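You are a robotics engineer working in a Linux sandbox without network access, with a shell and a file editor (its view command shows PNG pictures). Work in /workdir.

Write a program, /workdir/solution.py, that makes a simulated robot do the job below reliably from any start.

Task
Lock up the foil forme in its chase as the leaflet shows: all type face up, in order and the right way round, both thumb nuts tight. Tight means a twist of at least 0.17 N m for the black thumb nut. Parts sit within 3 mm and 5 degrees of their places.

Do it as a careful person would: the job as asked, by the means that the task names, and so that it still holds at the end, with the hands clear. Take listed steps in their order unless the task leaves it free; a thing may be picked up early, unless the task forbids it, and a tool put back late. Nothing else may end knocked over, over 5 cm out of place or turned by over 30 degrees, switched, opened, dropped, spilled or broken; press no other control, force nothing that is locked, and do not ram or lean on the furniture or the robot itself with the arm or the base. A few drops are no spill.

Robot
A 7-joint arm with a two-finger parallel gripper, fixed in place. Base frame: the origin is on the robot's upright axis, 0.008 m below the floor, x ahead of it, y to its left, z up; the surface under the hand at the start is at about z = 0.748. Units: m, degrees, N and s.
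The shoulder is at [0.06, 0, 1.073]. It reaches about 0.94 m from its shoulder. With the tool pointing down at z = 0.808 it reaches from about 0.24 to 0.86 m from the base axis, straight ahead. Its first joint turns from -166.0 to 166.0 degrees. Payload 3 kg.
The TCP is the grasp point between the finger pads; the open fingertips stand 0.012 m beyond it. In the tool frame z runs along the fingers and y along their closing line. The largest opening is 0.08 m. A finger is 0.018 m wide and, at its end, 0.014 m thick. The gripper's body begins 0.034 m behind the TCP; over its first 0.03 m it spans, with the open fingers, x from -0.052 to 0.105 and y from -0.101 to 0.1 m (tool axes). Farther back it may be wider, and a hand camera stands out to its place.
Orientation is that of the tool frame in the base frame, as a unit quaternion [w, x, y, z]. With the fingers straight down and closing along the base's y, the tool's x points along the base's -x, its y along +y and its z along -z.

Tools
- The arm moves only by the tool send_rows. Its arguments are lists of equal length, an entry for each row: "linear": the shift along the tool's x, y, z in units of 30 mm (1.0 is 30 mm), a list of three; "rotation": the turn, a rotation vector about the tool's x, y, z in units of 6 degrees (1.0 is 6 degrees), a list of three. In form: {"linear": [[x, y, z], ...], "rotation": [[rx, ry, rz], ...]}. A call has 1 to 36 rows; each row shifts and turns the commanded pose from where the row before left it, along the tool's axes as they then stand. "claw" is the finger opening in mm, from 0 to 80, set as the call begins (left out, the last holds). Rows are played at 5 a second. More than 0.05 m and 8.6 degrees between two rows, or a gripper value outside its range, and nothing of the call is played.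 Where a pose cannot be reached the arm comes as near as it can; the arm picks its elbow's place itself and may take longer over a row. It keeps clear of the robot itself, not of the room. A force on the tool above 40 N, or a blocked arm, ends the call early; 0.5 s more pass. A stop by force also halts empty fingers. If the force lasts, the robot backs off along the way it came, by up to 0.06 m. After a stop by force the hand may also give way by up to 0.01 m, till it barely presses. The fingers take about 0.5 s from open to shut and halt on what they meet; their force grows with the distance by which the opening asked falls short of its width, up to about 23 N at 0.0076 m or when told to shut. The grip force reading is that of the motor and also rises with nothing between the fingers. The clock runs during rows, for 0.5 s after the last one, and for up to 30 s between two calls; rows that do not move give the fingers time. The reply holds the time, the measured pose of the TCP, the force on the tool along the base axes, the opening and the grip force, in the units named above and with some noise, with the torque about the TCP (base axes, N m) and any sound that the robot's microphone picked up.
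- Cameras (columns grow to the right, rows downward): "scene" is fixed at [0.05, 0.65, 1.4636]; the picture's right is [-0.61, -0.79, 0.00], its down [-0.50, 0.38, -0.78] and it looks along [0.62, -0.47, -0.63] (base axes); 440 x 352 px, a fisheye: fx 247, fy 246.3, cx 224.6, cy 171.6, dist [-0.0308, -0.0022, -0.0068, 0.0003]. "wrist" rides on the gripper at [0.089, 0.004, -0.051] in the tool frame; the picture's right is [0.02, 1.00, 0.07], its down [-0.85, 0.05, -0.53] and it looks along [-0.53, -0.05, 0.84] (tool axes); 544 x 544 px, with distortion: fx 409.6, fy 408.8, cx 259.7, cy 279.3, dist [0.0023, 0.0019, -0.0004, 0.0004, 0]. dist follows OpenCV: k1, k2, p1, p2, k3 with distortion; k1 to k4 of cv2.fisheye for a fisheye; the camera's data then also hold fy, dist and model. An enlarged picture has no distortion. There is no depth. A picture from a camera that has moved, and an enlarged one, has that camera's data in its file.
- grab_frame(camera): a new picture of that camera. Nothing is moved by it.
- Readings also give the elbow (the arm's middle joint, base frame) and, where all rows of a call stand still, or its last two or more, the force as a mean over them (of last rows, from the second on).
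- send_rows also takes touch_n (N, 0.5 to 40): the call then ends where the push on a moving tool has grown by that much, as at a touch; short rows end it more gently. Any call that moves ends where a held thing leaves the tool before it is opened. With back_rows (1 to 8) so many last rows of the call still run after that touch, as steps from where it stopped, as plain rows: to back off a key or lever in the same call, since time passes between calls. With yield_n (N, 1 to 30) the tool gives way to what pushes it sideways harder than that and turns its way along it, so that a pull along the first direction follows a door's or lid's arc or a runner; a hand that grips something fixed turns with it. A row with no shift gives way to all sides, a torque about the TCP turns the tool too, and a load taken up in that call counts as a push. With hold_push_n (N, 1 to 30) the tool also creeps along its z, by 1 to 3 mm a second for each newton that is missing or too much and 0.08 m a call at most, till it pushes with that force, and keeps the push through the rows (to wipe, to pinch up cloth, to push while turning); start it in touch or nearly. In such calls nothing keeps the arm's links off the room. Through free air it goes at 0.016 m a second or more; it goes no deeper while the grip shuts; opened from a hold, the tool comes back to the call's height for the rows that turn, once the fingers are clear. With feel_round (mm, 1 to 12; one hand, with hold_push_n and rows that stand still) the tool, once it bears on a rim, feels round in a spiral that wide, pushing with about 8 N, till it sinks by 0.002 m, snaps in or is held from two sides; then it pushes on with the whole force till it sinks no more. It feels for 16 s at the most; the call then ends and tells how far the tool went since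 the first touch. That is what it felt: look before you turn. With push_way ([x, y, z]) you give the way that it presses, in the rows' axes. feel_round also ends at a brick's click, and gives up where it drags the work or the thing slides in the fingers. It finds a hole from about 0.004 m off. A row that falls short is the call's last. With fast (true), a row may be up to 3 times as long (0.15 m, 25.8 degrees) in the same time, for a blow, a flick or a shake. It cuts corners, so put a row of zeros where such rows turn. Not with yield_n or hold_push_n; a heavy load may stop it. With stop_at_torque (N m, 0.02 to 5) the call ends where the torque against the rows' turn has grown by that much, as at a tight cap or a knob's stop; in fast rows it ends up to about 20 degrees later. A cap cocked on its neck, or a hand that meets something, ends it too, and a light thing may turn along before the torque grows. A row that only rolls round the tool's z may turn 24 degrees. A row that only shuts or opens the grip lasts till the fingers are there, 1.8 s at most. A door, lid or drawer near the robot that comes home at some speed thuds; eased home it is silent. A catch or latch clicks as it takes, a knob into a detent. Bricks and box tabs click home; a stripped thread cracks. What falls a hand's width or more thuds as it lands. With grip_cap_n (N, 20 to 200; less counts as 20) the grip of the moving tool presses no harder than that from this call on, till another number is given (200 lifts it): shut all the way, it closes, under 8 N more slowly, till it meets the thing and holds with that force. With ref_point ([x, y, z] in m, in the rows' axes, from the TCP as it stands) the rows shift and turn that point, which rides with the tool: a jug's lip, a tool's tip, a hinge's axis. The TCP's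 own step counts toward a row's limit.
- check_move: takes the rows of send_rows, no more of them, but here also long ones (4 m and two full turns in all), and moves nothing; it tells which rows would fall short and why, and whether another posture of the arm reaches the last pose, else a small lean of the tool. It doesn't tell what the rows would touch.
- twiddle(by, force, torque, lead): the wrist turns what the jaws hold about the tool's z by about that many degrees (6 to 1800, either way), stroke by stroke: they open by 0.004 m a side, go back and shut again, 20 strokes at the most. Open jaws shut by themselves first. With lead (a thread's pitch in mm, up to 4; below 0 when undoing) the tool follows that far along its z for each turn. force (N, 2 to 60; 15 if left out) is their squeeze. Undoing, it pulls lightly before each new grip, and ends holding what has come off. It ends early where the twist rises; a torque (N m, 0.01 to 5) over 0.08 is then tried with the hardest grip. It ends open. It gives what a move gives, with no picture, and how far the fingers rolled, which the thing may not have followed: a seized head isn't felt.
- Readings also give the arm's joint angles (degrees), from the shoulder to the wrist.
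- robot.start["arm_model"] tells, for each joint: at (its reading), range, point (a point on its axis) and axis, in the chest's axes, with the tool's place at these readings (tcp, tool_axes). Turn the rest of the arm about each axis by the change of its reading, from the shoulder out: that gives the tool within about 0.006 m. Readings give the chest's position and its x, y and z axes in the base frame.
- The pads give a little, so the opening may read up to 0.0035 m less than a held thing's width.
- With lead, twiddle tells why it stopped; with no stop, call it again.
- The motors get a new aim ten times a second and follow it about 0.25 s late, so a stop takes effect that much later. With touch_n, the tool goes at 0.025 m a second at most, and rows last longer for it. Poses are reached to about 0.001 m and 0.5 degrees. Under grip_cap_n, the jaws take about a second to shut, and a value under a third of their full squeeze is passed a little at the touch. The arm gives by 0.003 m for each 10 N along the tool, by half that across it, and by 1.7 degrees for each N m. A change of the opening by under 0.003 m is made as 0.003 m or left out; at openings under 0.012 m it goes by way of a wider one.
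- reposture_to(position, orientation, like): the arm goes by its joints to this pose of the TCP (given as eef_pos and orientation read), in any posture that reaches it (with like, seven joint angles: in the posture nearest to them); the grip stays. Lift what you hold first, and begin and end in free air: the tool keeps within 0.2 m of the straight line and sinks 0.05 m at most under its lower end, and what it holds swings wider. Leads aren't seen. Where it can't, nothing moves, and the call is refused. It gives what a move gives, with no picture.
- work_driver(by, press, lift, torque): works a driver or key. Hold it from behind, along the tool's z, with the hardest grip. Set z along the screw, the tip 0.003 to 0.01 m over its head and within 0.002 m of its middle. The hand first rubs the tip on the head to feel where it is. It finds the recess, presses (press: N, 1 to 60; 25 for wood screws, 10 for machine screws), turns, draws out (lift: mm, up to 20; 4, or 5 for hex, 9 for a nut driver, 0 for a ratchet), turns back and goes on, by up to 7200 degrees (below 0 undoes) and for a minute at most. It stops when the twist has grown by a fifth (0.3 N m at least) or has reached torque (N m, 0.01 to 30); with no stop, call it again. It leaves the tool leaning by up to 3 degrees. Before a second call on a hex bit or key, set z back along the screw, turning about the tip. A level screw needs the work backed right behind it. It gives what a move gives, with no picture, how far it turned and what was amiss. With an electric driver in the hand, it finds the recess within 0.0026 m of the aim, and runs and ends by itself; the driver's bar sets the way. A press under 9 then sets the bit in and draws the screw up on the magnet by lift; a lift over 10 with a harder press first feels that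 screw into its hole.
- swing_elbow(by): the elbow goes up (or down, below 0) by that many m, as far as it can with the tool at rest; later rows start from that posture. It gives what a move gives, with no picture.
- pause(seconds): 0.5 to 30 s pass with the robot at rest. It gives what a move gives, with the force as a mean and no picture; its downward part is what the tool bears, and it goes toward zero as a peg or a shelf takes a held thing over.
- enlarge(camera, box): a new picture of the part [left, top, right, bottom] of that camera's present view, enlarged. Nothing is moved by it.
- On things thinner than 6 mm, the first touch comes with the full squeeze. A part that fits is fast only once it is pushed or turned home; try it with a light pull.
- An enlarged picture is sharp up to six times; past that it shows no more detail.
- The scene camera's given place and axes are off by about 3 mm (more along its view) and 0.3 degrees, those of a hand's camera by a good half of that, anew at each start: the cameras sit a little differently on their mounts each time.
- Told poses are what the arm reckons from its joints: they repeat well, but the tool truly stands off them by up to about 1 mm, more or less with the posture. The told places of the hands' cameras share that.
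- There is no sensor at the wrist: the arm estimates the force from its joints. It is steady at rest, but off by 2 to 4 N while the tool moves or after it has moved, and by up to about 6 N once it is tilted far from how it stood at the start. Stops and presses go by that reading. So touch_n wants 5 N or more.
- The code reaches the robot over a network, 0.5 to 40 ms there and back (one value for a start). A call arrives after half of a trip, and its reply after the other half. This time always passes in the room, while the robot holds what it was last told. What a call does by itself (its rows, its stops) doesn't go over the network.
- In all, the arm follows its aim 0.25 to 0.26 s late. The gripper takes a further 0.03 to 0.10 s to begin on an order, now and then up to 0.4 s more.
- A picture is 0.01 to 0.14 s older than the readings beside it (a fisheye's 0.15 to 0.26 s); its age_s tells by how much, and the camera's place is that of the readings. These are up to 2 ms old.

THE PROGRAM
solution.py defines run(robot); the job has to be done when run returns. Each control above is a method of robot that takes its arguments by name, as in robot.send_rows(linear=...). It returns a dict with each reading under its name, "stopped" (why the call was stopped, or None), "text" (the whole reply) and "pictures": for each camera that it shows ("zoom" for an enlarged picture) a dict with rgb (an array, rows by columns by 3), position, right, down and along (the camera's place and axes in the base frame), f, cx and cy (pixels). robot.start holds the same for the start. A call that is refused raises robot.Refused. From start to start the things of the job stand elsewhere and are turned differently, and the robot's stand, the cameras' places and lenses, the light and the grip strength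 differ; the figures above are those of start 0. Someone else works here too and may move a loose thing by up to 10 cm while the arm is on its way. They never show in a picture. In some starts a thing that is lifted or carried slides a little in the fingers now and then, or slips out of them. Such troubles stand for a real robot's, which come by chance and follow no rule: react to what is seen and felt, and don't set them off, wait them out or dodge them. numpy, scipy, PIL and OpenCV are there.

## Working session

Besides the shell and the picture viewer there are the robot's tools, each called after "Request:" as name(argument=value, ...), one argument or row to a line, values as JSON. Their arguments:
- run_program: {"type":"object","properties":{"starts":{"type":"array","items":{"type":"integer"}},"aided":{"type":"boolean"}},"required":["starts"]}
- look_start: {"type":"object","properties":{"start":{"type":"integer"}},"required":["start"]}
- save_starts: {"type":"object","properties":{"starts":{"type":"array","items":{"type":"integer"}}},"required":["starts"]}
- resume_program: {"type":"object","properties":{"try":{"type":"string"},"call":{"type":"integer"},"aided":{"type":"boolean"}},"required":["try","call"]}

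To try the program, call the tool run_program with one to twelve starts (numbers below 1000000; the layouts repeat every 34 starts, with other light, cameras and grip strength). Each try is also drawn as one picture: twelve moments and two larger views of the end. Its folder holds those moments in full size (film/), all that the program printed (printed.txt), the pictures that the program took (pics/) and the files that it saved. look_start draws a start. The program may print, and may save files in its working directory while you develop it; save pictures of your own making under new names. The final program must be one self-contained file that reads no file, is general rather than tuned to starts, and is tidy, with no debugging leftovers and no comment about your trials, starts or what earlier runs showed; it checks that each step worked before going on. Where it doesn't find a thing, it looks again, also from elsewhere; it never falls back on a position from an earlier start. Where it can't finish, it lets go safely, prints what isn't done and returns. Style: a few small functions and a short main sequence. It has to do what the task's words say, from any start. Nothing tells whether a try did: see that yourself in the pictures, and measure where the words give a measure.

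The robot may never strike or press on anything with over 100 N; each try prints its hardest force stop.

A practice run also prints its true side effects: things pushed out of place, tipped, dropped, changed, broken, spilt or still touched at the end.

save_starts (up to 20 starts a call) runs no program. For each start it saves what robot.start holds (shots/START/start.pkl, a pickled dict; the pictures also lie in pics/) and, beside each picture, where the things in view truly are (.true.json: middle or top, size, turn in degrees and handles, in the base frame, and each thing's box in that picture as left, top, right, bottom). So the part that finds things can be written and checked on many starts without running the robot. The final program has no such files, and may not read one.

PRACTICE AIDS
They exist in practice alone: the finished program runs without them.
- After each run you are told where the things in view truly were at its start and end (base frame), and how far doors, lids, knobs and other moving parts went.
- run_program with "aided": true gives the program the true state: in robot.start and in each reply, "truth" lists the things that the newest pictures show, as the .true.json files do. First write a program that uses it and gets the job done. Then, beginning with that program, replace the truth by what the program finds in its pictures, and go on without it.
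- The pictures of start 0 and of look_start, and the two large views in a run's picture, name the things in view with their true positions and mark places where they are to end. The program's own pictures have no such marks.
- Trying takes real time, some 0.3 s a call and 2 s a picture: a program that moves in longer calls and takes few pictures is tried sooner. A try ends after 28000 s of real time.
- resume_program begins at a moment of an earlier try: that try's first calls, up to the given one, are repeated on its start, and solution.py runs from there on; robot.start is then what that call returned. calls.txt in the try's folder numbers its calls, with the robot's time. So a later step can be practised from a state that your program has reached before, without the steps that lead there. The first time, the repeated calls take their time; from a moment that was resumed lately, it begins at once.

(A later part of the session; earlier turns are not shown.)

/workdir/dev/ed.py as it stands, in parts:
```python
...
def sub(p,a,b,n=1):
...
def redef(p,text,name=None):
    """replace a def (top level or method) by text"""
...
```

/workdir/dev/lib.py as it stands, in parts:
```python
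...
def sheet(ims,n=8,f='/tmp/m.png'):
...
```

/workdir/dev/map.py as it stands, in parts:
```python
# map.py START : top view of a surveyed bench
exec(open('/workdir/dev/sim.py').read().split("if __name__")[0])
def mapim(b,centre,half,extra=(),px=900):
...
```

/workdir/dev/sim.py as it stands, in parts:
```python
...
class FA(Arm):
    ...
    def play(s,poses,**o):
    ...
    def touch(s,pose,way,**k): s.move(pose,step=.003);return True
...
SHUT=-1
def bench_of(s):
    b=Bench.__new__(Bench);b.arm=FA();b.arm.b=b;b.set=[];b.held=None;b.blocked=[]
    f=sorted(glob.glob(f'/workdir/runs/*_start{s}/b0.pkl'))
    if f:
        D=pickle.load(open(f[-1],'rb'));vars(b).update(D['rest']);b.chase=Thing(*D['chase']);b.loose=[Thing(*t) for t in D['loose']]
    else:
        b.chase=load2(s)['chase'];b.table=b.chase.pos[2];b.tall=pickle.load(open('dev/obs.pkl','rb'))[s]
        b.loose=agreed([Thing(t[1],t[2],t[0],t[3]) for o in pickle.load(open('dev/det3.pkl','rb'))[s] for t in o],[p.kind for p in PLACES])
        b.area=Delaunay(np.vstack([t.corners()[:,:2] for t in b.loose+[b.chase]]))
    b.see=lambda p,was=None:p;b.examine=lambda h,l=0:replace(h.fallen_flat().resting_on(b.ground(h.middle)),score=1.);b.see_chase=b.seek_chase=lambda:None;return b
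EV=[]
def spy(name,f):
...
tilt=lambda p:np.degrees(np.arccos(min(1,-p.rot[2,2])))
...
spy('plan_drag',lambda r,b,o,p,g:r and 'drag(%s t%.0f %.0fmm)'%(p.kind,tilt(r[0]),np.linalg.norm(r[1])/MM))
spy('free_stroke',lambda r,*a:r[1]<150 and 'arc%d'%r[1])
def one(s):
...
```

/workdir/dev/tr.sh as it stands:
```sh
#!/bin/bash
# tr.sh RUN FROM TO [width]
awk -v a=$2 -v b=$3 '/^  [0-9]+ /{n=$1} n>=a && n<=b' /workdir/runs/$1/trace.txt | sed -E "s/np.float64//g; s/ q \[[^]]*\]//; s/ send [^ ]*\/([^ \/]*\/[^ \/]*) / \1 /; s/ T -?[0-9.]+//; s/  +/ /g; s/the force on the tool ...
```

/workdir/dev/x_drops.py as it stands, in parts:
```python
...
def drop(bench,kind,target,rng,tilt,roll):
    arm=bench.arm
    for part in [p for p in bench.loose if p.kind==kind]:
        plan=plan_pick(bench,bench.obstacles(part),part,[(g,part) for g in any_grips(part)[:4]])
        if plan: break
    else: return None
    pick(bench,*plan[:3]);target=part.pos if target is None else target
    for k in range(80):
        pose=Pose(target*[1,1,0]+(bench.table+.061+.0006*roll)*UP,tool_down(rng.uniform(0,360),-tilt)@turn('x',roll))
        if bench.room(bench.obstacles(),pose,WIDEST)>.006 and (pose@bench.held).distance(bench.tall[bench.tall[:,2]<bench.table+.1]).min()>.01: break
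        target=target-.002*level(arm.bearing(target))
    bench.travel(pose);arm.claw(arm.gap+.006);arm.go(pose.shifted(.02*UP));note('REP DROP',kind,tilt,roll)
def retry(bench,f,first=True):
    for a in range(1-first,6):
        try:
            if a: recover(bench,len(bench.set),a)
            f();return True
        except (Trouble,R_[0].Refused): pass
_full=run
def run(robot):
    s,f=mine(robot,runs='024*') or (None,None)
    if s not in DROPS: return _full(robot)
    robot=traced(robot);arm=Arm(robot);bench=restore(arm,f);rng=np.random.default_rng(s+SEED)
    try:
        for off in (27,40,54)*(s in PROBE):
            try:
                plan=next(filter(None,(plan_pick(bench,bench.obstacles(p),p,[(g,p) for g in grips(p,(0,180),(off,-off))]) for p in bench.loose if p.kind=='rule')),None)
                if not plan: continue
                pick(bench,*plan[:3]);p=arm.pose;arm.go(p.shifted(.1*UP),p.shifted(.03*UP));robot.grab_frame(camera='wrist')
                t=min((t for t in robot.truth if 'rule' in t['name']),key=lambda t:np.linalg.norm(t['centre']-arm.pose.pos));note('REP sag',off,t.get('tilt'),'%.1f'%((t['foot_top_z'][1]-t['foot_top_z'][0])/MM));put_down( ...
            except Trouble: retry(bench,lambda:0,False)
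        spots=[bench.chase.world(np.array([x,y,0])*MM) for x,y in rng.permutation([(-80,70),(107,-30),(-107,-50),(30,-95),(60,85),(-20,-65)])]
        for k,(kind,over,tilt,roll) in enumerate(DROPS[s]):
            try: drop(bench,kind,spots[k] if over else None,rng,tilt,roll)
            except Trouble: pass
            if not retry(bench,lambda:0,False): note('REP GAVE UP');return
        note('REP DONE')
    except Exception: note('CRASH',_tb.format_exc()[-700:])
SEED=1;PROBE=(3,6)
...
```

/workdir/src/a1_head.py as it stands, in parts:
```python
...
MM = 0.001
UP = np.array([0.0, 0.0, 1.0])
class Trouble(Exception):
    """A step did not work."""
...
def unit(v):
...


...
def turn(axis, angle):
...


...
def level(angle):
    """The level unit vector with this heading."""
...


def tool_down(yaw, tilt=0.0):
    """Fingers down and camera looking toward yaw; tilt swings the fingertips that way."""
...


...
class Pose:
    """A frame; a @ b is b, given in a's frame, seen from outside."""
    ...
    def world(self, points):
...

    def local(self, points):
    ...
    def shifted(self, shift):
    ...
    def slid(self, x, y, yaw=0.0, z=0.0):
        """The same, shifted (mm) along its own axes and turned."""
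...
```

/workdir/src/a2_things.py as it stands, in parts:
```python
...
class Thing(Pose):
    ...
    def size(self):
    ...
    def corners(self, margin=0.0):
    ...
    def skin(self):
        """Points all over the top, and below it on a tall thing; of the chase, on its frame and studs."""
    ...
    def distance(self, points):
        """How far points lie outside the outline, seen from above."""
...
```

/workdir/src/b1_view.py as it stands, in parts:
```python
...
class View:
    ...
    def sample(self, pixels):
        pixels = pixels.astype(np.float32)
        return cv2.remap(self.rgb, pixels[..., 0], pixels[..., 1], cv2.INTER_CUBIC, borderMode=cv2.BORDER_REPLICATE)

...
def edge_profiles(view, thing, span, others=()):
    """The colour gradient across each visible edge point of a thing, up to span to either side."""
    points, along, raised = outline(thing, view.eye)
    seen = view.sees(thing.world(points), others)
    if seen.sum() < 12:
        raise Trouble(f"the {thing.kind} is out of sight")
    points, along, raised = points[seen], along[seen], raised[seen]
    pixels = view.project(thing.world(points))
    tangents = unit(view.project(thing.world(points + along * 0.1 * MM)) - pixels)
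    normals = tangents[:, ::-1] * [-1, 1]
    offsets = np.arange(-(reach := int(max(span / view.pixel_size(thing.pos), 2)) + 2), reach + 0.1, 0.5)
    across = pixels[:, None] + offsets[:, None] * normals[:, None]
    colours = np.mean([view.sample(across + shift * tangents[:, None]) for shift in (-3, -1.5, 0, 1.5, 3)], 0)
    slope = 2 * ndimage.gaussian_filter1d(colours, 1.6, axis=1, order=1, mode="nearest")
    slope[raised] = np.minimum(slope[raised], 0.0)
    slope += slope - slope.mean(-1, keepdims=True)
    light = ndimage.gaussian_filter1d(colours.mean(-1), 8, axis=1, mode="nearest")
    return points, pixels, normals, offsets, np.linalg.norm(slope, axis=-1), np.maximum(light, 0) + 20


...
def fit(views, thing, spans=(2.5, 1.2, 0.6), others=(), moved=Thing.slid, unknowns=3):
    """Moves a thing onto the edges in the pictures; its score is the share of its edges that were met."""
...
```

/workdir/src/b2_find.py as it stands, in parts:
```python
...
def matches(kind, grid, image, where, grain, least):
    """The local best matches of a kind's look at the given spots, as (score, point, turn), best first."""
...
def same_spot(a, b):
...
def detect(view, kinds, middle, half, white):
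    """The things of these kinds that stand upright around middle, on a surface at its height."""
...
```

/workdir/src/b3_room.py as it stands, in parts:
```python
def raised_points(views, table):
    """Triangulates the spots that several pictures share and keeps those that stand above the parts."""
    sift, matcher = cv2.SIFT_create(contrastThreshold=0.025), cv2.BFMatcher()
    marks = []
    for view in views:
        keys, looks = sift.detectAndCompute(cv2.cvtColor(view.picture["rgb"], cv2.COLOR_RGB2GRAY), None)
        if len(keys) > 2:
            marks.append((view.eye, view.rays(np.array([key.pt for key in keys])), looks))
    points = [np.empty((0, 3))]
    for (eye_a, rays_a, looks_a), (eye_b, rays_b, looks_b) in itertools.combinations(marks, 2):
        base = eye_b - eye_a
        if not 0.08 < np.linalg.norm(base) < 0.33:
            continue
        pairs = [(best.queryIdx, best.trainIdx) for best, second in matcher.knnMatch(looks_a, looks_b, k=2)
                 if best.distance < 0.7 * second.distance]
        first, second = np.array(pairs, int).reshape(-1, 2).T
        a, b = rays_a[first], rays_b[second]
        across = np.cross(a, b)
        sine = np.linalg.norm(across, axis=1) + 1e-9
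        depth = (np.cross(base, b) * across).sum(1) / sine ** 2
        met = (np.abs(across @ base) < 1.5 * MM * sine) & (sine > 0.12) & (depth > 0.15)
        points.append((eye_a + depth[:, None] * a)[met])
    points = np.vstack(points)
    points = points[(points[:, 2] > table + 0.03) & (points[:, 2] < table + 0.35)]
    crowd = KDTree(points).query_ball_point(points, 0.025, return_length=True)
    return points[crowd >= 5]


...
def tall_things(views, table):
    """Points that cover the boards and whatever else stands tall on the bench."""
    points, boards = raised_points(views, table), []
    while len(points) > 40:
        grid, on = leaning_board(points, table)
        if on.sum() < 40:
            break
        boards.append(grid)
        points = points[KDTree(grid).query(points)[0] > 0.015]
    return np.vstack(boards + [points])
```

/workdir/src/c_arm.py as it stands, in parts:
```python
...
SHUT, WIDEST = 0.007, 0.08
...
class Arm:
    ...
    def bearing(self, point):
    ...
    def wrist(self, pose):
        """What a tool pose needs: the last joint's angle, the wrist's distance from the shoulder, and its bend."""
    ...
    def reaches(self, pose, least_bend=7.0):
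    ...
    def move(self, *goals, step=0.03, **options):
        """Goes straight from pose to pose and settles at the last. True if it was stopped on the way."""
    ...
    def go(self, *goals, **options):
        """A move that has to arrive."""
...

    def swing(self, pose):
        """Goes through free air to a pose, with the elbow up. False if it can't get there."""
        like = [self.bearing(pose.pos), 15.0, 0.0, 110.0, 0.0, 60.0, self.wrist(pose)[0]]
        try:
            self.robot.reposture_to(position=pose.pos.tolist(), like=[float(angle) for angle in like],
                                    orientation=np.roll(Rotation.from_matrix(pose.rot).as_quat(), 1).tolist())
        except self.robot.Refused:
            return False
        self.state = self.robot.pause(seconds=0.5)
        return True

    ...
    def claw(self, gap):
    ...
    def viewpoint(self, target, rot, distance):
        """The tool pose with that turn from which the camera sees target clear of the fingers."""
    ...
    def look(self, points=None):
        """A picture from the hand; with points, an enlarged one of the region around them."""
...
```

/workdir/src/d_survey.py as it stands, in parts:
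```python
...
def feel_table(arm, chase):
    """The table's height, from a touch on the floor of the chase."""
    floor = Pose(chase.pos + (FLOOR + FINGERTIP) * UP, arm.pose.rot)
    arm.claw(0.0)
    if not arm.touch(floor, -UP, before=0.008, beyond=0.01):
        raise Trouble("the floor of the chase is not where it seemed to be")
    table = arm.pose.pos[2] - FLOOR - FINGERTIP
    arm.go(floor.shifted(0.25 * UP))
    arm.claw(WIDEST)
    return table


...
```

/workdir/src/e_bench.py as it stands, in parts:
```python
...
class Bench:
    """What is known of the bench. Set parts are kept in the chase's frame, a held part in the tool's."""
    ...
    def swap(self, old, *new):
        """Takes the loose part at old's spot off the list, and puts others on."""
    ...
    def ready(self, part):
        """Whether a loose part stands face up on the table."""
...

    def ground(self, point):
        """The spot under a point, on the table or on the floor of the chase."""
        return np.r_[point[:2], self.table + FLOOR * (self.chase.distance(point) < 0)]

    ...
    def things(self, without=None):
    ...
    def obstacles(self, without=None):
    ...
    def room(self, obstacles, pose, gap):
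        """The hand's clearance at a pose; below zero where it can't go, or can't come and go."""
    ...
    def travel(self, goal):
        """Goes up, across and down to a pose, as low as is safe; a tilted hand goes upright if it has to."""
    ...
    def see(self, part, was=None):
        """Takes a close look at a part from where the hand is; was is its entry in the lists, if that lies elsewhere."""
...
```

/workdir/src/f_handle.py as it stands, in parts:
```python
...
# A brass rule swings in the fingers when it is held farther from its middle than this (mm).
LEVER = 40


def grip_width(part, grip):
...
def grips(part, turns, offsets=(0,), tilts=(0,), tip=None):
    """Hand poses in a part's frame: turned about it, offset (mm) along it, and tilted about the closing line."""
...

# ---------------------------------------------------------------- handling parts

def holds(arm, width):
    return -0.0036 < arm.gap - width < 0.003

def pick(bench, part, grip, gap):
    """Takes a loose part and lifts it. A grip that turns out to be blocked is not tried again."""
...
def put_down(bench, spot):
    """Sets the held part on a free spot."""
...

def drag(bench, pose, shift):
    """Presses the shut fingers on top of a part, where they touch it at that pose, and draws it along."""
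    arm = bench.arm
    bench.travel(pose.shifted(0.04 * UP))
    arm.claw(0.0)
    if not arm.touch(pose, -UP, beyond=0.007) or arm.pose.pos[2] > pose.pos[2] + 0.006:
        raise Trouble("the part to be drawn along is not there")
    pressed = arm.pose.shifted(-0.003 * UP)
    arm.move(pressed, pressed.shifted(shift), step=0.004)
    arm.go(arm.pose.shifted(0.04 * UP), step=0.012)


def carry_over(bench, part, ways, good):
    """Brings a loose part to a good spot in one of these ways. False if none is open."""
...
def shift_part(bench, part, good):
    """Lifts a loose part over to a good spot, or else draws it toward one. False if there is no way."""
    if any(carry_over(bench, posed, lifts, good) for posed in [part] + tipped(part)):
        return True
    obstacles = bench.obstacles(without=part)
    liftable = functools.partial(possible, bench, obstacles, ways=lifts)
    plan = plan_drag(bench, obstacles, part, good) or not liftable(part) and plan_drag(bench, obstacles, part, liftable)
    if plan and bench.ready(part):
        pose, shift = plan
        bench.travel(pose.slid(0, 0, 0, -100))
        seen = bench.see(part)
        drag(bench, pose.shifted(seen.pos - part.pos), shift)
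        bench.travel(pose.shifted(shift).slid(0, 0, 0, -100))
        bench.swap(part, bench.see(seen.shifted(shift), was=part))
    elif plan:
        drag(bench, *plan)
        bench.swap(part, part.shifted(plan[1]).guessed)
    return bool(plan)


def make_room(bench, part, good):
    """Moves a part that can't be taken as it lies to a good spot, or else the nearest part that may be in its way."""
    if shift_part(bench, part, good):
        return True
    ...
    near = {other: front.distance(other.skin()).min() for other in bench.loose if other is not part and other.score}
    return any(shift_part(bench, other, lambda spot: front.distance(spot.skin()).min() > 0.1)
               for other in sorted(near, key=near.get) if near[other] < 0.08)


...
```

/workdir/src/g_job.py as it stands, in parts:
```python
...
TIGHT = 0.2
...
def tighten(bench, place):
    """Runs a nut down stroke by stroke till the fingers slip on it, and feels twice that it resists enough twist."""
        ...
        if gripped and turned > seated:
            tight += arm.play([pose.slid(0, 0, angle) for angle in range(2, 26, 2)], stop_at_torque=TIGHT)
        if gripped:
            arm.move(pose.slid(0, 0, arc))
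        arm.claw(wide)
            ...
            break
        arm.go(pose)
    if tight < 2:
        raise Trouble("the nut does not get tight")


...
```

```bash
cd /workdir; awk '/^  [0-9]+ /{n=$1} n>=730 && n<=742' runs/031_start24/trace.txt | cut -c1-170;  awk '/^  [0-9]+ /{n=$1} n>=893 && n<=902' runs/031_start25/trace.txt | cut -c1-170; dev/tr.sh 031_start4 128 138 150;  dev/tr.sh 031_start28 104 111 150
```

```text
  730 send tighten/go 22  [535.4 265.7 782. ] F [-0.2  0.   2.2] T 0.09 w 34.6 g 0 q [  26   29    3  127   -5   23 -124] 
  731 send tighten/claw 4 {'claw': 0.0} [535.4 265.5 782.1] F [-0.4 -0.8  1.9] T 0.08 w 23.5 g 42 q [  26   29    3  127   -5   23 -124] 
  732 send tighten 22  [533.4 265.9 782. ] F [-8.9  1.3  1.4] T 0.02 w 23.5 g 42 q [ 56  33 -24 126  29  28   2] 
  733 send tighten/claw 4 {'claw': 34.0} [533.3 265.9 782. ] F [-1.6  1.2 -0.3] T 0.02 w 34.6 g 0 q [ 56  33 -24 126  29  28   2] 
  734 send tighten/go 22  [537.9 265.5 782.3] F [-0.2  1.2 -0.8] T 0.08 w 34.6 g 0 q [  23   30    5  127   -6   24 -123] 
  735 send tighten/claw 4 {'claw': 0.0} [537.5 264.8 782.1] F [-1.5 -1.2 -0.2] T 0.05 w 23.5 g 42 q [  23   30    5  127   -6   24 -123] 
  736 send tighten 22  [531.4 265.6 781.6] F [-13.1  -2.9   4.5] T 0.00 w 23.5 g 42 q [ 56  32 -24 126  29  27   2] 
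  737 send tighten/claw 4 {'claw': 34.0} [531.4 265.7 781.6] F [ 1.6  0.7 -0.7] T -0.01 w 34.6 g 0 q [ 56  32 -24 126  29  27   2] 
  738 send tighten/go 22  [540.3 266.1 782.5] F [1.  0.3 0.5] T 0.06 w 34.6 g 0 q [  24   30    5  126   -6   23 -123] 
  739 send tighten/claw 4 {'claw': 0.0} [539.8 264.7 782. ] F [-0.2 -2.   2. ] T 0.07 w 23.4 g 41 q [  24   30    4  126   -6   23 -123] 
  740 send tighten 22  [529.8 266.1 781.6] F [-17.1  -3.    5.6] T 0.21 w 23.4 g 42 q [ 55  32 -23 126  28  27   3] 
  741 send tighten/claw 4 {'claw': 34.0} [529.8 266.1 781.6] F [ 0.1  1.4 -0.5] T 0.21 w 34.4 g 0 q [ 55  32 -23 126  28  27   3] 
  742 send tighten/go 22  [541.9 267.1 782.6] F [ 0.5  0.3 -1.4] T 0.08 w 34.4 g 0 q [  23   30    5  126   -8   24 -122] 
TROUBLE 742 tighten/go the arm fell short of its aim
  893 send tighten/claw 4 {'claw': 34.0} [385.7 355.2 775.2] F [ 0.9 -0.3  0. ] T 0.02 w 34.0 g 0 q [ 54  24  -6 139   9  17  20] 
  894 send tighten/go 22  [391.7 357.1 775.8] F [ 3.5 -0.3  0. ] T -0.03 w 34.0 g 0 q [  21   27   22  137  -30   20 -104] 
  895 send tighten/claw 4 {'claw': 0.0} [391.5 355.8 775.8] F [ 3.  -3.   0.2] T -0.01 w 23.9 g 38 q [  21   27   22  137  -30   20 -104] 
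  896 send tighten 22  [385.3 355.1 775.4] F [-6.6 -6.2  1.7] T 0.06 w 23.9 g 38 q [ 54  25  -5 139   9  17  19] 
  897 send tighten/claw 4 {'claw': 34.0} [385.2 355.1 775.4] F [ 4.   1.  -0.1] T 0.09 w 34.0 g 0 q [ 54  24  -5 139   9  17  19] 
  898 send tighten/go 22  [392.9 357.9 775.6] F [1.7 1.2 0.6] T 0.05 w 34.0 g 0 q [  22   27   21  137  -31   20 -102] 
  899 send tighten/claw 4 {'claw': 0.0} [392.6 355.9 775.2] F [ 1.5 -3.8  1.3] T 0.06 w 23.9 g 38 q [  22   27   21  137  -31   20 -102] 
  900 send tighten 22  [384.4 355.  774.7] F [-10.7  -7.7   4.3] T 0.06 w 23.9 g 38 q [ 53  24  -5 139   8  17  19] 
  901 send tighten/claw 4 {'claw': 34.0} [384.3 355.  774.7] F [ 2.8 -0.1  1.8] T 0.06 w 34.0 g 0 q [ 53  24  -5 139   8  17  19] 
  902 send tighten/go 22  [394.  358.7 777.4] F [ 2.1 -1.3  0.2] T 0.07 w 34.0 g 0 q [  21   27   22  136  -30   20 -103] 
TROUBLE 902 tighten/go the arm fell short of its aim
 128 grab_frame __init__/survey/look_round/look 
SURVEY 128 20 [] []
===== 0 red 128 177.6
 129 travel/go 34 [737.9 164.3 851.8] F [ 1.9 1.1 -0.2] w 79.6 g 0 
 130 enlarge fetch/pick/see/look {'box': [41, 0, 423, 382]}
fit red 0.99 moved [-0.84 -1.36 0. ] -0.0 vs true None
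 131 pick/go 6 {'claw': (30.00)} [739.6 164.6 787.6] F [0.9 1.3 0.4] w 30.0 g 0 
 132 pick/go 10 {'touch_n': 9} [740.4 163.5 752.7] F [0.7 0.4 0.6] w 30.0 g 0 
 133 pick/claw 4 {'claw': 0.0} [740.4 163.5 752.7] F [0.5 0.5 0.8] w 17.2 g 36 
 134 pick/go 6 [740.2 163.3 783. ] F [ 1.1 1.8 -1.9] w 17.2 g 36 
 135 travel/go 21 [655.7 415.5 792.4] F [ 0.9 0. -0.9] w 17.2 g 36 
 136 grab_frame fetch/see_chase/look 
 137 send lay_in/go 4 [658.2 412.8 790.7] F [ 0.1 1.2 -0.1] w 17.2 g 36 
 138 send lay_in/touch 8 {'touch_n': 9} [658.1 411.6 775. ] F [0.6 0.3 0. ] w 0.0 g 27 STOP row 4: the held thing left the tool; the commanded pose is
TROUBLE 138 lay_in the red did not get down to the floor
 104 grab_frame __init__/survey/look_round/look 
 105 repo __init__/survey/look_round/swing 0 [ 699. -230.7 1080.1] F [ 0.5 -0.3 -1.3] w 79.9 g 0 
 106 paus __init__/survey/look_round/swing 0 {'seconds': 0.5} [ 699.5 -229.4 1079.6] F [ 0.9 -0.2 -1.4] w 79.9 g 0 
 107 grab_frame __init__/survey/look_round/look 
SURVEY 107 20 [] []
===== 0 red 107 138.7
 108 travel/go 21 [793.4 175.9 853. ] F [ 0.7 -0.1 1. ] w 79.9 g 0 
 109 enlarge fetch/pick/see/look {'box': [107, 0, 452, 345]}
fit red 0.95 moved [-0.14 -0.23 0. ] 0.1 vs true None
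 110 pick/go 6 {'claw': (30.0)} [792.1 177.2 789.8] F [0.2 0.6 0.5] w 29.7 g 0 
 111 pick/go 10 {'touch_n': 9} [792.4 177. 763.9] F [ 0.3 -0.7 1.2] w 30.0 g 0 STOP row 8: the force on the tool changed by as much as was aske
TROUBLE 111 fetch/pick/go row 8: touch
```

```bash
cd /workdir && cat > dev/tdev.py <<'EOF'
import sys,glob,re,numpy as np
np.set_printoptions(precision=1,suppress=True,linewidth=200)
for d in sorted(glob.glob(f'/workdir/runs/{sys.argv[1]}/trace.txt')):
    for part in open(d).read().split('=====')[-2:]:
        L=[re.search(r'\[([^]]*)\] F \[([^]]*)\]',l) for l in part.split('\n') if re.search(r'tighten(/go|/roll)? (1[3-9]|2\d|3\d) ',l) and 'touch' not in l]
        if not L: continue
        P=np.array([m.group(1).split() for m in L],float);F=np.array([m.group(2).split() for m in L],float)
        e=np.linalg.norm(np.diff(P[:,:2],axis=0),axis=1)
        print(d.split('/')[-2],'swing mm',e[::4],'maxF %.0f'%np.linalg.norm(F[:,:2],axis=1).max())
EOF
python dev/tdev.py '031*'; python dev/tdev.py '029*'
```

```text
031_start20 swing mm [0.7 0.8 1.2 1.3 0.6 0.7 0.3 0.3] maxF 6
031_start20 swing mm [1.2 1.  1.1 1.3 1.5 1.  0.1 0.4] maxF 6
031_start21 swing mm [0.5 0.7 0.3 0.4 0.5 0.4 0.5 0.4] maxF 2
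031_start21 swing mm [1.  0.6 1.3 1.  1.  1.  0.4 0.4] maxF 7
031_start22 swing mm [0.8 1.1 4.  5.6 4.8 4.6 1.7 1.2] maxF 10
031_start22 swing mm [0.9 0.3 0.6 0.8 0.4 0.8 0.8 0.5] maxF 6
031_start23 swing mm [0.2 0.5 0.2 0.2 0.6 0.2 0.1 0.3] maxF 2
031_start23 swing mm [1.1 0.9 0.4 0.8 0.4 0.5 0.4 0.8] maxF 6
031_start24 swing mm [1.5 8.9 3.  5.1 6.  9.1 0.7 1.9 0.5 0.9] maxF 17
031_start24 swing mm [0.4 0.2 0.6 0.6 0.5 0.4 0.1 0.9] maxF 4
031_start25 swing mm [ 3.   6.2 10.3  0.8  0.4  0.5  0.2  0.2  0.3  0.7  0.1] maxF 13
031_start25 swing mm [1.  0.5 0.3 1.  0.9 0.4 1.  0.8] maxF 8
031_start26 swing mm [0.7 0.2 0.2 0.8 0.1 0.4 0.4 0.4 0.2] maxF 4
031_start26 swing mm [0.6 0.2 0.4 0.5 0.6 0.6 0.8 0.5] maxF 7
031_start27 swing mm [1.3 0.7 0.7 1.1 0.6 0.4 0.7 0.4] maxF 6
031_start27 swing mm [1.2 0.6 0.2 0.7 0.9 0.3 0.8 0.3] maxF 4
031_start30 swing mm [0.9 0.8 0.6 0.3 0.7 0.7 0.7 0.5] maxF 6
031_start30 swing mm [0.9 0.3 0.8 0.7 0.6 1.4 0.6 0.5 0.3] maxF 4
029_start11 swing mm [0.2 0.4 0.3 0.8 0.5 0.2 0.1 0.4] maxF 3
029_start11 swing mm [1.5 0.6 0.5 0.5 0.5 0.5 0.4 0.1] maxF 6
029_start12 swing mm [0.5 0.5 0.4 0.4 0.7 0.1 0.4 0.5] maxF 4
029_start12 swing mm [0.9 0.  0.9 0.4 0.  0.5 0.4 0.4] maxF 3
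029_start16 swing mm [0.6 0.4 0.3 0.4 0.5 0.9 0.5 0.6] maxF 4
029_start16 swing mm [0.3 0.3 1.2 0.6 0.2 0.3 0.4 0.5] maxF 6
029_start17 swing mm [0.8 0.6 1.4 0.6 0.4 0.9 0.1 0.3] maxF 6
029_start17 swing mm [1.1 0.3 0.9 0.7 0.3 0.7 0.1 0.3] maxF 5
029_start18 swing mm [0.3 0.6 0.8 0.7 1.1 0.5 0.4 0.2] maxF 4
029_start18 swing mm [0.7 0.8 0.8 0.8 0.8 1.  0.6 0.8] maxF 5
029_start19 swing mm [0.9 1.1 1.2 3.9 6.2 7.1 6.3 5.3] maxF 10
029_start19 swing mm [0.5 0.5 1.3 4.6 3.8 4.1 5.2 4.2] maxF 10
029_start2 swing mm [0.2 0.3 0.3 0.8 0.3 0.4 0.7 0.8] maxF 3
029_start2 swing mm [0.1 0.6 0.6 1.  0.6 1.1 0.1 0.3] maxF 4
```

```bash
cd /workdir && cp -r src bak/s31 && python - <<'EOF'
import sys;sys.path.insert(0,'dev')
from ed import *
sub('b1','''        return cv2.remap(self.rgb, pixels[..., 0], pixels[..., 1], cv2.INTER_CUBIC, borderMode=cv2.BORDER_REPLICATE)''',
'''        colours = cv2.remap(self.rgb, pixels[..., 0], pixels[..., 1], cv2.INTER_CUBIC, borderMode=cv2.BORDER_REPLICATE)
        return np.maximum(colours, 0.0)''')
sub('b1','np.maximum(light, 0) + 20','light + 20')
sub('b3','''def raised_points(''','''def crowded(points, least):
    """The points that have at least so many others close by; the rest are chance matches."""
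    return points[KDTree(points).query_ball_point(points, 0.025, return_length=True) > least]


def raised_points(''')
sub('b3','''    points = points[(points[:, 2] > table + 0.03) & (points[:, 2] < table + 0.35)]
    crowd = KDTree(points).query_ball_point(points, 0.025, return_length=True)
    return points[crowd >= 5]''','''    return crowded(points[(points[:, 2] > table + 0.03) & (points[:, 2] < table + 0.35)], 4)''')
sub('b3','return np.vstack(boards + [points])','return np.vstack(boards + [crowded(points, 75 * (points[:, 2] - table))])')
sub('c_','''    def swing(self, pose):''','''    def rise(self, height):
        """Goes straight up, slowly till the hand is clear of what it touches."""
        start = self.pose
        self.move(start.shifted(0.008 * UP), step=0.003)
        self.go(start.shifted(height * UP))

    def roll_to(self, pose):
        """Rolls the hand on the spot into a pose's turn."""
        self.move(self.pose.slid(0, 0, (self.pose.inverse @ pose).yaw))

    def swing(self, pose):''')
sub('d_','    arm.go(floor.shifted(0.25 * UP))\n','    arm.rise(0.25)\n')
redef('e_','''    def see(self, part):
        """Takes a close look at a part from where the hand is."""
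        view, others, fits = self.arm.look(part.corners(0.015)), self.things(without=part), []
        for y, x in itertools.product((0, 3.5, -3.5, 7, -7), (0, 3.5, -3.5)):
            fits.append(fit([view], part.slid(x, y), (3, 2, 1.2, 0.6), others))
            if fits[-1].score > 0.78:
                break
        seen = max(fits, key=lambda thing: thing.score)
        if seen.score < 0.55:
            raise Trouble(f"the {part.kind} is not where it was thought to be")
        return seen

    def follow(self, part):
        """Looks where a loose part has really got to that was pushed to about this spot."""
        arm, others = self.arm, self.things(without=part)
        poses = [arm.viewpoint(part.top, tool_down(arm.bearing(part.pos), tilt), 0.3) for tilt in (0, 8, 16, 24)]
        self.travel(max(poses, key=lambda pose: self.room(self.tall, pose, WIDEST)))
        arm.claw(WIDEST)
        finds = [thing for thing in detect(arm.look(), [part.kind], part.pos, 0.14, self.white)
                 if not any(same_spot(thing, other) for other in others)]
        if not finds:
            raise Trouble(f"the {part.kind} is not where it was pushed to")
        self.swap(part, finds[0])''')
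redef('f_','''def drag(bench, pose, shift):
    """Presses the shut fingers on top of a part, where they touch it at that pose, and draws it along."""
    arm = bench.arm
    bench.travel(pose.shifted(0.04 * UP))
    arm.claw(0.0)
    if not arm.touch(pose, -UP, beyond=0.007) or arm.pose.pos[2] > pose.pos[2] + 0.006:
        raise Trouble("the part to be drawn along is not there")
    pressed = arm.pose.shifted(-0.003 * UP)
    arm.move(pressed, pressed.shifted(shift), step=0.004)
    arm.rise(0.04)''')
sub('f_','''    if plan and bench.ready(part):
        pose, shift = plan
        bench.travel(pose.slid(0, 0, 0, -100))
        seen = bench.see(part)
        drag(bench, pose.shifted(seen.pos - part.pos), shift)
        bench.travel(pose.shifted(shift).slid(0, 0, 0, -100))
        bench.swap(part, bench.see(seen.shifted(shift), was=part))
    elif plan:
        drag(bench, *plan)
        bench.swap(part, part.shifted(plan[1]).guessed)
    return bool(plan)
''','''    if plan:
        pose, shift = plan
        bench.travel(pose.slid(0, 0, 0, -100 if bench.ready(part) else -50))
        seen = bench.see(part) if bench.ready(part) else part
        drag(bench, pose.shifted(seen.pos - part.pos), shift)
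        bench.swap(part, moved := seen.shifted(shift).guessed)
        if bench.ready(part):
            bench.follow(moved)
    return bool(plan)


def rake_in(bench, part):
    """Draws a part that lies out of reach nearer with a spare bar, and lays that back. False if there is no way."""
    arm, bars = bench.arm, [bar for bar in bench.loose if bar.kind in RAKES and bar is not part and bar.score]
    for bar in sorted(filter(bench.ready, bars), key=bench.remoteness):
        if not (stroke := plan_stroke(bench, bench.obstacles(without=part), part, bar)):
            continue
        options, shift, moved = stroke
        take = functools.partial(plan_pick, bench, bench.obstacles(without=bar), options=options)
        if plan := take(bar):
            bar, grip, gap, rake = plan
            pick(bench, bar, grip, gap)
            bench.travel((pose := rake @ grip).shifted(0.04 * UP))
            arm.go(pose, step=0.005, touch_n=9)
            bench.swap(part, moved.guessed)
            arm.move(pose.shifted(shift), step=0.004, touch_n=14)
            arm.move(arm.pose.shifted(-0.006 * unit(shift)), step=0.004)
            put_down(bench, bar)
            bench.follow(moved)
            return True
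        if carry_over(bench, bar, lifts, lambda spot: np.linalg.norm(spot.pos - part.pos) > 0.25 and take(spot)):
            return True
    return False
''')
sub('f_','''    return any(shift_part(bench, other, lambda spot: front.distance(spot.skin()).min() > 0.1)
               for other in sorted(near, key=near.get) if near[other] < 0.08)
''','''    near = [other for other in sorted(near, key=near.get) if near[other] < 0.08]
    return (any(shift_part(bench, other, lambda spot: front.distance(spot.skin()).min() > 0.1) for other in near)
            or any(rake_in(bench, far) for far in [part] + near))
''')
sub('f_','''

# ---------------------------------------------------------------- handling parts
''','''

def raked(part, rake, way):
    """Step by step, where a rake is as it goes broadside along a way, and about where it has pushed a part."""
    spread = part.size[:2] @ part.size[:2] / 14
    for _ in range(40):
        rake, rim = rake.shifted(0.003 * way), part.skin()
        beside = np.abs(rake.local(rim)[:, 0]) < rake.size[0] / 2
        depths = beside * (rake.size[1] / 2 - (rim - rake.pos) @ way)
        lever = np.cross(rim[depths.argmax()] - part.pos, way)[2]
        gone = max(depths.max(), 0.0) / (1 + lever ** 2 / spread)
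        part = part.shifted(gone * way).slid(0, 0, np.degrees(gone * lever / spread))
        yield rake, part


def plan_stroke(bench, obstacles, part, bar):
    """The stroke by which a bar, held by its end and set down aslant behind a part, brings that nearest.

    Gives the options (grip, the bar at the start), the shift, and the part after it; None if no stroke helps.
    """
    low, handles = obstacles[obstacles[:, 2] < bench.table + 0.04], grips(bar, (0, 180), (-58,), (15, -15, -30, -42))
    rises = (0.0025, 0.0145) if part.size.min() > 0.02 and part.size[:2].min() > 0.027 else (0.0025,)
    best, least = None, bench.remoteness(part) - 0.015
    for rise, side, slant, hold in itertools.product(rises, (1, -1), range(25, 85, 6), (0.085, 0.05, 0.04, 0.03)):
        rake = replace(bar, pos=part.pos + rise * UP, rot=turn("z", bench.arm.bearing(part.pos) + side * slant))
        rim = rake.local(part.skin()) * [1, side, 1]
        tip = rim[:, 0].min() + hold
        behind = rim[rim[:, 0] < tip + 0.006, 1].min() - 0.006 - bar.size[1] / 2
        rake = rake.slid((tip - bar.size[0] / 2) / MM, side * behind / MM)
        held = [grip for grip in handles if bench.room(obstacles, rake @ grip, bar.size[1]) > 2 * MM]
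        for now, moved in raked(part, rake, side * rake.rot[:, 1]):
            held = [grip for grip in held if bench.room(obstacles, now @ grip, bar.size[1]) > 2 * MM]
            if not held or min(now.distance(low[low[:, 2] > now.pos[2] - MM]).min(), moved.distance(low).min()) < 0.005:
                break
            if (cost := max(bench.remoteness(moved), 0.78) - 0.1 * hold + 0.5 * rise) < least:
                best, least = ([(grip, rake) for grip in held], now.pos - rake.pos, moved), cost
    return best


# ---------------------------------------------------------------- handling parts
''')
sub('f_','LEVER = 40\n','LEVER = 40\nRAKES = ("red", "green", "reglet")\n')
sub('e_','''    def ground(self, point):''','''    def remoteness(self, part):
        """How far from the robot the nearest spot lies by which a part can be held."""
        lever = max(part.size[0] / 2 - 0.03, 0.0)
        return min(np.linalg.norm((part.world([x, 0.0, 0.0]) - self.arm.shoulder)[:2]) for x in (-lever, lever))

    def ground(self, point):''')
sub('g_','''            tight += arm.play([pose.slid(0, 0, angle) for angle in range(2, 26, 2)], stop_at_torque=TIGHT)
        if gripped:
            arm.move(pose.slid(0, 0, arc))''','''            tight += arm.play([arm.pose.slid(0, 0, angle) for angle in range(2, 26, 2)], stop_at_torque=TIGHT)
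        if gripped:
            arm.roll_to(pose.slid(0, 0, arc))''')
sub('g_','''            break
        arm.go(pose)
''','''            break
        arm.roll_to(pose)
        if np.linalg.norm(arm.pose.pos - pose.pos) > 2 * MM:
            arm.go(pose)
''')
EOF
python - <<'EOF'
s=open('/workdir/dev/sim.py').read()
s=s.replace("b.see=lambda p,was=None:p;","b.see=lambda p:p;b.follow=lambda p:follow(b,p);k=np.nonzero(np.abs(np.linalg.norm(np.diff(b.tall,axis=0),axis=1)-.008)<1e-6)[0].max()+2;b.tall=np.vstack([b.tall[:k],crowded(b.tall[k:],75*(b.tall[k:,2]-b.table))]);")
s=s.replace("def bench_of(s):","def follow(b,p):\n    global detect\n    detect=lambda *a:[replace(p,score=1.)];b.arm.look=lambda:None;Bench.follow(b,p)\ndef bench_of(s):")
s=s.replace("spy('free_stroke'","STROKES=[]\nspy('plan_stroke',lambda r,b,o,p,bar:r and (STROKES.append((list(b.loose),list(b.set),p,r)) or 'RAKE(%s by %s t%.0f z%.0f %.0fmm %.3f>%.3f)'%(p.kind,bar.kind,tilt(r[0][0][0]),(r[0][0][1].pos[2]-b.table)/MM,np.linalg.norm(r[1])/MM,b.remoteness(p),b.remoteness(r[2]))))\nspy('free_stroke'")
open('/workdir/dev/sim.py','w').write(s)
EOF
time python dev/sim.py 4 28
```

```text
s4 n20 t1573 cpu7 1:lift(rule t10>0 202mm) | 2:lift(peace t30>30 116mm) | 3:lift(level t30>30 167mm) | 4:lift(rule t18>15 96mm) RAKE(enter by green t30 z2 48mm 0.945>0.929) lift(green t0>0 68mm) RAKE(enter by green t30 z2 48mm 0.945>0.929) FAIL ere is no room to take the enter | 6:RAKE(reglet by green t42 z2 120mm 0.919>0.859) lift(reglet t30>30 220mm) | 11:lift(two t0>0 9mm) | 15:FAIL ere is no room to take the green
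s28 n20 t1424 cpu3 
real	0m7.614s
user	0m10.411s
sys	0m0.411s
```

```bash
cd /workdir && cat > /tmp/a.py <<'EOF'
exec(open('/workdir/dev/map.py').read().split("if __name__")[0].replace('split("','split("if __name__")[0])#',1) if 0 else open('/workdir/dev/map.py').read().rsplit("if __name__",1)[0])
b=bench_of(4)
b.loose=[t for t in b.loose if t.kind not in('rule','peace','level','red')]
part=[t for t in b.loose if t.kind=='enter'][0];bar=min([t for t in b.loose if t.kind=='green'],key=b.remoteness)
def scan(part):
    obstacles=b.obstacles(without=part)
    low, handles = obstacles[obstacles[:, 2] < b.table + 0.04], grips(bar, (0, 180), (-60,), (15, -15, -30, -42))
    for rise, side, slant, hold in itertools.product((.0025,.0145), (1, -1), range(19, 70, 6), (0.04, 0.03)):
        rake = replace(bar, pos=part.pos + rise * UP, rot=turn("z", b.arm.bearing(part.pos) + side * slant))
        rim = rake.local(part.skin()) * [1, side, 1]
        tip = rim[:, 0].min() + hold
        behind = rim[rim[:, 0] < tip + 0.006, 1].min() - 0.006 - bar.size[1] / 2
        rake = rake.slid((tip - bar.size[0] / 2) / MM, side * behind / MM)
        held = [grip for grip in handles if b.room(obstacles, rake @ grip, bar.size[1]) > 2 * MM]
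        if not held: 
            if hold==.03: print(rise,side,slant,hold,'no grip',[(b.arm.reaches(rake@g),round(b.arm.wrist(rake@g)[0]),round(b.arm.wrist(rake@g)[1],3)) for g in handles[2:]])
            continue
        why='end'
        for now, moved in raked(part, rake, side * rake.rot[:, 1]):
            held = [grip for grip in held if b.room(obstacles, now @ grip, bar.size[1]) > 2 * MM]
            if not held: why='hand';break
            if now.distance(low[low[:, 2] > now.pos[2] - MM]).min()<.005: why='rake';break
            if moved.distance(low).min() < 0.005: why='part';break
        print(rise,side,slant,hold,why,'%.3f'%b.remoteness(moved))
scan(part)
EOF
python /tmp/a.py | sed 's/np.True_/T/g; s/np.False_/F/g; s/np.float64//g'
```

```text
0.0025 1 19 0.03 no grip [(F, -23, (0.812)), (F, -208, (0.722)), (F, -23, (0.865)), (F, -215, (0.693)), (F, -24, (0.908)), (F, -224, (0.68))]
0.0025 1 25 0.03 no grip [(F, -29, (0.819)), (F, -215, (0.734)), (F, -29, (0.869)), (F, -223, (0.706)), (F, -30, (0.91)), (F, 127, (0.693))]
0.0025 1 31 0.03 no grip [(F, -36, (0.827)), (F, -223, (0.748)), (F, -35, (0.874)), (F, 129, (0.722)), (F, -36, (0.912)), (F, 119, (0.71))]
0.0025 1 37 0.03 no grip [(F, -42, (0.835)), (F, 131, (0.763)), (F, -41, (0.878)), (F, 122, (0.74)), (F, -42, (0.913)), (F, 113, (0.728))]
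0.0025 1 43 0.03 no grip [(F, -48, (0.843)), (F, 124, (0.78)), (F, -47, (0.882)), (F, 116, (0.759)), (F, -47, (0.914)), (F, 107, (0.749))]
0.0025 1 49 0.03 no grip [(F, -53, (0.852)), (F, 118, (0.797)), (F, -52, (0.886)), (F, 110, (0.779)), (F, -53, (0.914)), (F, 102, (0.771))]
0.0025 1 55 0.03 no grip [(F, -59, (0.86)), (F, 112, (0.814)), (F, -57, (0.889)), (F, 104, (0.8)), (F, -57, (0.914)), (F, 97, (0.794))]
0.0025 1 61 0.03 no grip [(F, -65, (0.867)), (F, 106, (0.831)), (F, -63, (0.892)), (F, 99, (0.821)), (F, -62, (0.913)), (F, 93, (0.817))]
0.0025 1 67 0.03 no grip [(F, -70, (0.875)), (F, 100, (0.848)), (F, -68, (0.894)), (F, 94, (0.842)), (F, -66, (0.912)), (F, 88, (0.842))]
0.0025 -1 19 0.04 part 0.932
0.0025 -1 19 0.03 part 0.932
0.0025 -1 25 0.03 rake 0.928
0.0025 -1 31 0.03 hand 0.932
0.0025 -1 37 0.03 no grip [(F, 41, (0.835)), (F, -131, (0.763)), (F, 41, (0.878)), (F, -122, (0.74)), (F, 42, (0.914)), (F, -113, (0.728))]
0.0025 -1 43 0.03 no grip [(F, 48, (0.843)), (F, -124, (0.78)), (F, 47, (0.882)), (F, -116, (0.759)), (F, 47, (0.914)), (F, -107, (0.748))]
0.0025 -1 49 0.03 no grip [(F, 54, (0.852)), (F, -118, (0.797)), (F, 52, (0.886)), (F, -110, (0.78)), (F, 53, (0.915)), (F, -102, (0.771))]
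0.0025 -1 55 0.03 no grip [(F, 59, (0.861)), (F, -111, (0.815)), (F, 58, (0.89)), (F, -104, (0.802)), (F, 58, (0.915)), (F, -97, (0.795))]
0.0025 -1 61 0.03 no grip [(F, 65, (0.87)), (F, -105, (0.834)), (F, 63, (0.894)), (F, -98, (0.824)), (F, 62, (0.915)), (F, -92, (0.821))]
0.0025 -1 67 0.03 no grip [(F, 71, (0.879)), (F, -99, (0.853)), (F, 68, (0.898)), (F, -93, (0.847)), (F, 67, (0.915)), (F, -88, (0.847))]
0.0145 1 19 0.03 no grip [(F, -23, (0.81)), (F, -208, (0.719)), (F, -23, (0.864)), (F, -214, (0.69)), (F, -24, (0.907)), (F, -224, (0.676))]
0.0145 1 25 0.03 no grip [(F, -29, (0.818)), (F, -215, (0.732)), (F, -29, (0.868)), (F, -223, (0.704)), (F, -31, (0.909)), (F, 127, (0.69))]
0.0145 1 31 0.03 no grip [(F, -36, (0.825)), (F, -222, (0.746)), (F, -36, (0.872)), (F, 130, (0.72)), (F, -37, (0.91)), (F, 120, (0.706))]
0.0145 1 37 0.03 no grip [(F, -42, (0.834)), (F, 131, (0.761)), (F, -41, (0.877)), (F, 123, (0.737)), (F, -42, (0.912)), (F, 113, (0.725))]
0.0145 1 43 0.03 no grip [(F, -48, (0.842)), (F, 124, (0.778)), (F, -47, (0.881)), (F, 116, (0.757)), (F, -48, (0.913)), (F, 108, (0.746))]
0.0145 1 49 0.03 no grip [(F, -54, (0.85)), (F, 118, (0.795)), (F, -52, (0.884)), (F, 110, (0.777)), (F, -53, (0.913)), (F, 102, (0.768))]
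0.0145 1 55 0.03 no grip [(F, -59, (0.858)), (F, 112, (0.812)), (F, -58, (0.888)), (F, 104, (0.798)), (F, -58, (0.913)), (F, 98, (0.791))]
0.0145 1 61 0.03 no grip [(F, -65, (0.866)), (F, 106, (0.829)), (F, -63, (0.89)), (F, 99, (0.819)), (F, -62, (0.912)), (F, 93, (0.815))]
0.0145 1 67 0.03 no grip [(F, -71, (0.873)), (F, 100, (0.846)), (F, -68, (0.893)), (F, 94, (0.84)), (F, -67, (0.91)), (F, 89, (0.839))]
0.0145 -1 19 0.04 part 0.932
0.0145 -1 19 0.03 part 0.932
0.0145 -1 25 0.04 part 0.928
0.0145 -1 25 0.03 rake 0.928
0.0145 -1 31 0.04 part 0.923
0.0145 -1 31 0.03 part 0.924
0.0145 -1 37 0.03 no grip [(F, 42, (0.834)), (F, -131, (0.761)), (F, 41, (0.877)), (F, -123, (0.737)), (F, 42, (0.912)), (F, -114, (0.725))]
0.0145 -1 43 0.03 no grip [(F, 48, (0.842)), (F, -124, (0.778)), (F, 47, (0.881)), (F, -116, (0.756)), (F, 48, (0.913)), (F, -108, (0.746))]
0.0145 -1 49 0.03 no grip [(F, 54, (0.851)), (F, -118, (0.795)), (F, 53, (0.885)), (F, -110, (0.777)), (F, 53, (0.913)), (F, -102, (0.769))]
0.0145 -1 55 0.03 no grip [(F, 60, (0.859)), (F, -112, (0.814)), (F, 58, (0.889)), (F, -104, (0.799)), (F, 58, (0.913)), (F, -97, (0.793))]
0.0145 -1 61 0.03 no grip [(F, 65, (0.868)), (F, -105, (0.832)), (F, 63, (0.892)), (F, -99, (0.822)), (F, 63, (0.913)), (F, -93, (0.819))]
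0.0145 -1 67 0.03 no grip [(F, 71, (0.877)), (F, -100, (0.851)), (F, 68, (0.896)), (F, -94, (0.845)), (F, 67, (0.913)), (F, -89, (0.845))]
```

```bash
cd /workdir && python - <<'EOF'
import sys;sys.path.insert(0,'dev')
from ed import *
redef('f_','''def raked(part, rake, way):
    """Step by step, how far a rake has gone broadside along a way, and about where it has pushed a part."""
    spread = part.size[:2] @ part.size[:2] / 14
    for shift in np.arange(0.003, 0.12, 0.003)[:, None] * way:
        rim = part.skin()
        along, _, over = rake.local(rim).T
        depths = (along < rake.size[0] / 2) * (over > 0.002) * (rake.size[1] / 2 - (rim - rake.pos - shift) @ way)
        lever = np.cross(rim[depths.argmax()] - part.pos, way)[2]
        gone = np.clip(depths.max(), 0.0, 0.006) / (1 + lever ** 2 / spread)
        part = part.shifted(gone * way).slid(0, 0, np.degrees(gone * lever / spread))
        yield shift, part


def rakes(bench, part, bar):
    """Ways to hold a bar aslant with its tip behind a part: the bar, the same rolled toward the robot, and the way."""
    for (dip, roll), side, slant, hold in itertools.product(((0, 0), (8, 12), (14, 20), (20, 28)), (1, -1),
                                                            range(25, 85, 6), (0.085, 0.05, 0.04, 0.03)):
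        rake = replace(bar, pos=part.pos, rot=turn("z", bench.arm.bearing(part.pos) + side * slant))
        rim = rake.local(part.skin()) * [1, side, 1]
        end = rim[:, 0].min() + hold
        behind = rim[rim[:, 0] < end + 0.008, 1].min() - 0.008 - bar.size[1] / 2
        tip, bar = rake.world([end, side * behind, 0.003]), replace(bar, pos=bar.size * [-0.5, 0, 0], rot=np.eye(3))
        dipped, rolled = (Pose(tip, rake.rot @ turn("YX", (dip, -side * angle))) @ bar for angle in (0, roll))
        yield dipped, rolled.shifted((tip - rolled.corners().min(0)) * UP), side * rake.rot[:, 1], hold - 0.002 * roll''')
redef('f_','''def plan_stroke(bench, obstacles, part, bar):
    """The stroke by which a bar, held by its end, brings a part nearest.

    Gives the options (grip, the bar at the start), the shift, and the part after it; None if no stroke helps.
    """
    low, handles = obstacles[obstacles[:, 2] < bench.table + 0.06], grips(bar, (0, 180), (-58,), (15, -15, -30, -42))
    best, least = None, np.inf
    for dipped, rake, way, sureness in rakes(bench, part, bar):
        held = [grip for grip in handles if bench.room(obstacles, rake @ grip, bar.size[1]) > 2 * MM]
        near = low[dipped.local(low)[:, 2] > -0.003]
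        for shift, moved in raked(part, dipped, way) if held else []:
            held = [grip for grip in held if bench.room(obstacles, (rake @ grip).shifted(shift), bar.size[1]) > 2 * MM]
            if not held or min(dipped.distance(near - shift).min(initial=1.0), moved.distance(low).min()) < 0.005:
                break
            cost = max(bench.remoteness(moved), 0.8) - 0.1 * sureness
            if cost < least and bench.remoteness(moved) < bench.remoteness(part) - 0.015:
                best, least = ([(grip, rake) for grip in held], shift, moved), cost
    return best''')
EOF
sed -i "s/'RAKE(%s by %s t%.0f z%.0f %.0fmm/'RAKE(%s by %s t%.0f lean%.0f %.0fmm/; s/(r\[0\]\[0\]\[1\].pos\[2\]-b.table)\/MM/r[0][0][1].lean/" dev/sim.py
cat > dev/rk.py <<'EOF'
exec(open('/workdir/dev/map.py').read().rsplit("if __name__",1)[0])
s=int(sys.argv[1]);print(one(s));b=bench_of(s);ims=[]
for loose,st,p,(o,shift,m) in STROKES:
    b.loose,b.set=loose,st;ims.append(mapim(b,p.pos-.08*level(b.arm.bearing(p.pos)),.25,[(o[0][1],(255,0,255)),(o[0][1].shifted(shift),(255,150,255)),(m,(0,0,255))],400))
sheet(ims,4)
EOF
time python dev/rk.py 4
```

```text
s4 n20 t1573 cpu11 1:lift(rule t10>0 202mm) | 2:lift(peace t30>30 116mm) | 3:lift(level t30>30 167mm) | 4:lift(rule t18>15 96mm) RAKE(enter by green t42 lean24 54mm 0.945>0.921) lift(green t0>0 68mm) RAKE(enter by green t42 lean24 54mm 0.945>0.921) FAIL ere is no room to take the enter | 6:RAKE(reglet by green t42 lean34 117mm 0.919>0.846) lift(reglet t15>15 210mm) | 11:lift(two t0>0 9mm) | 15:FAIL ere is no room to take the green
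real	0m11.951s
user	0m11.769s
sys	0m0.164s
```

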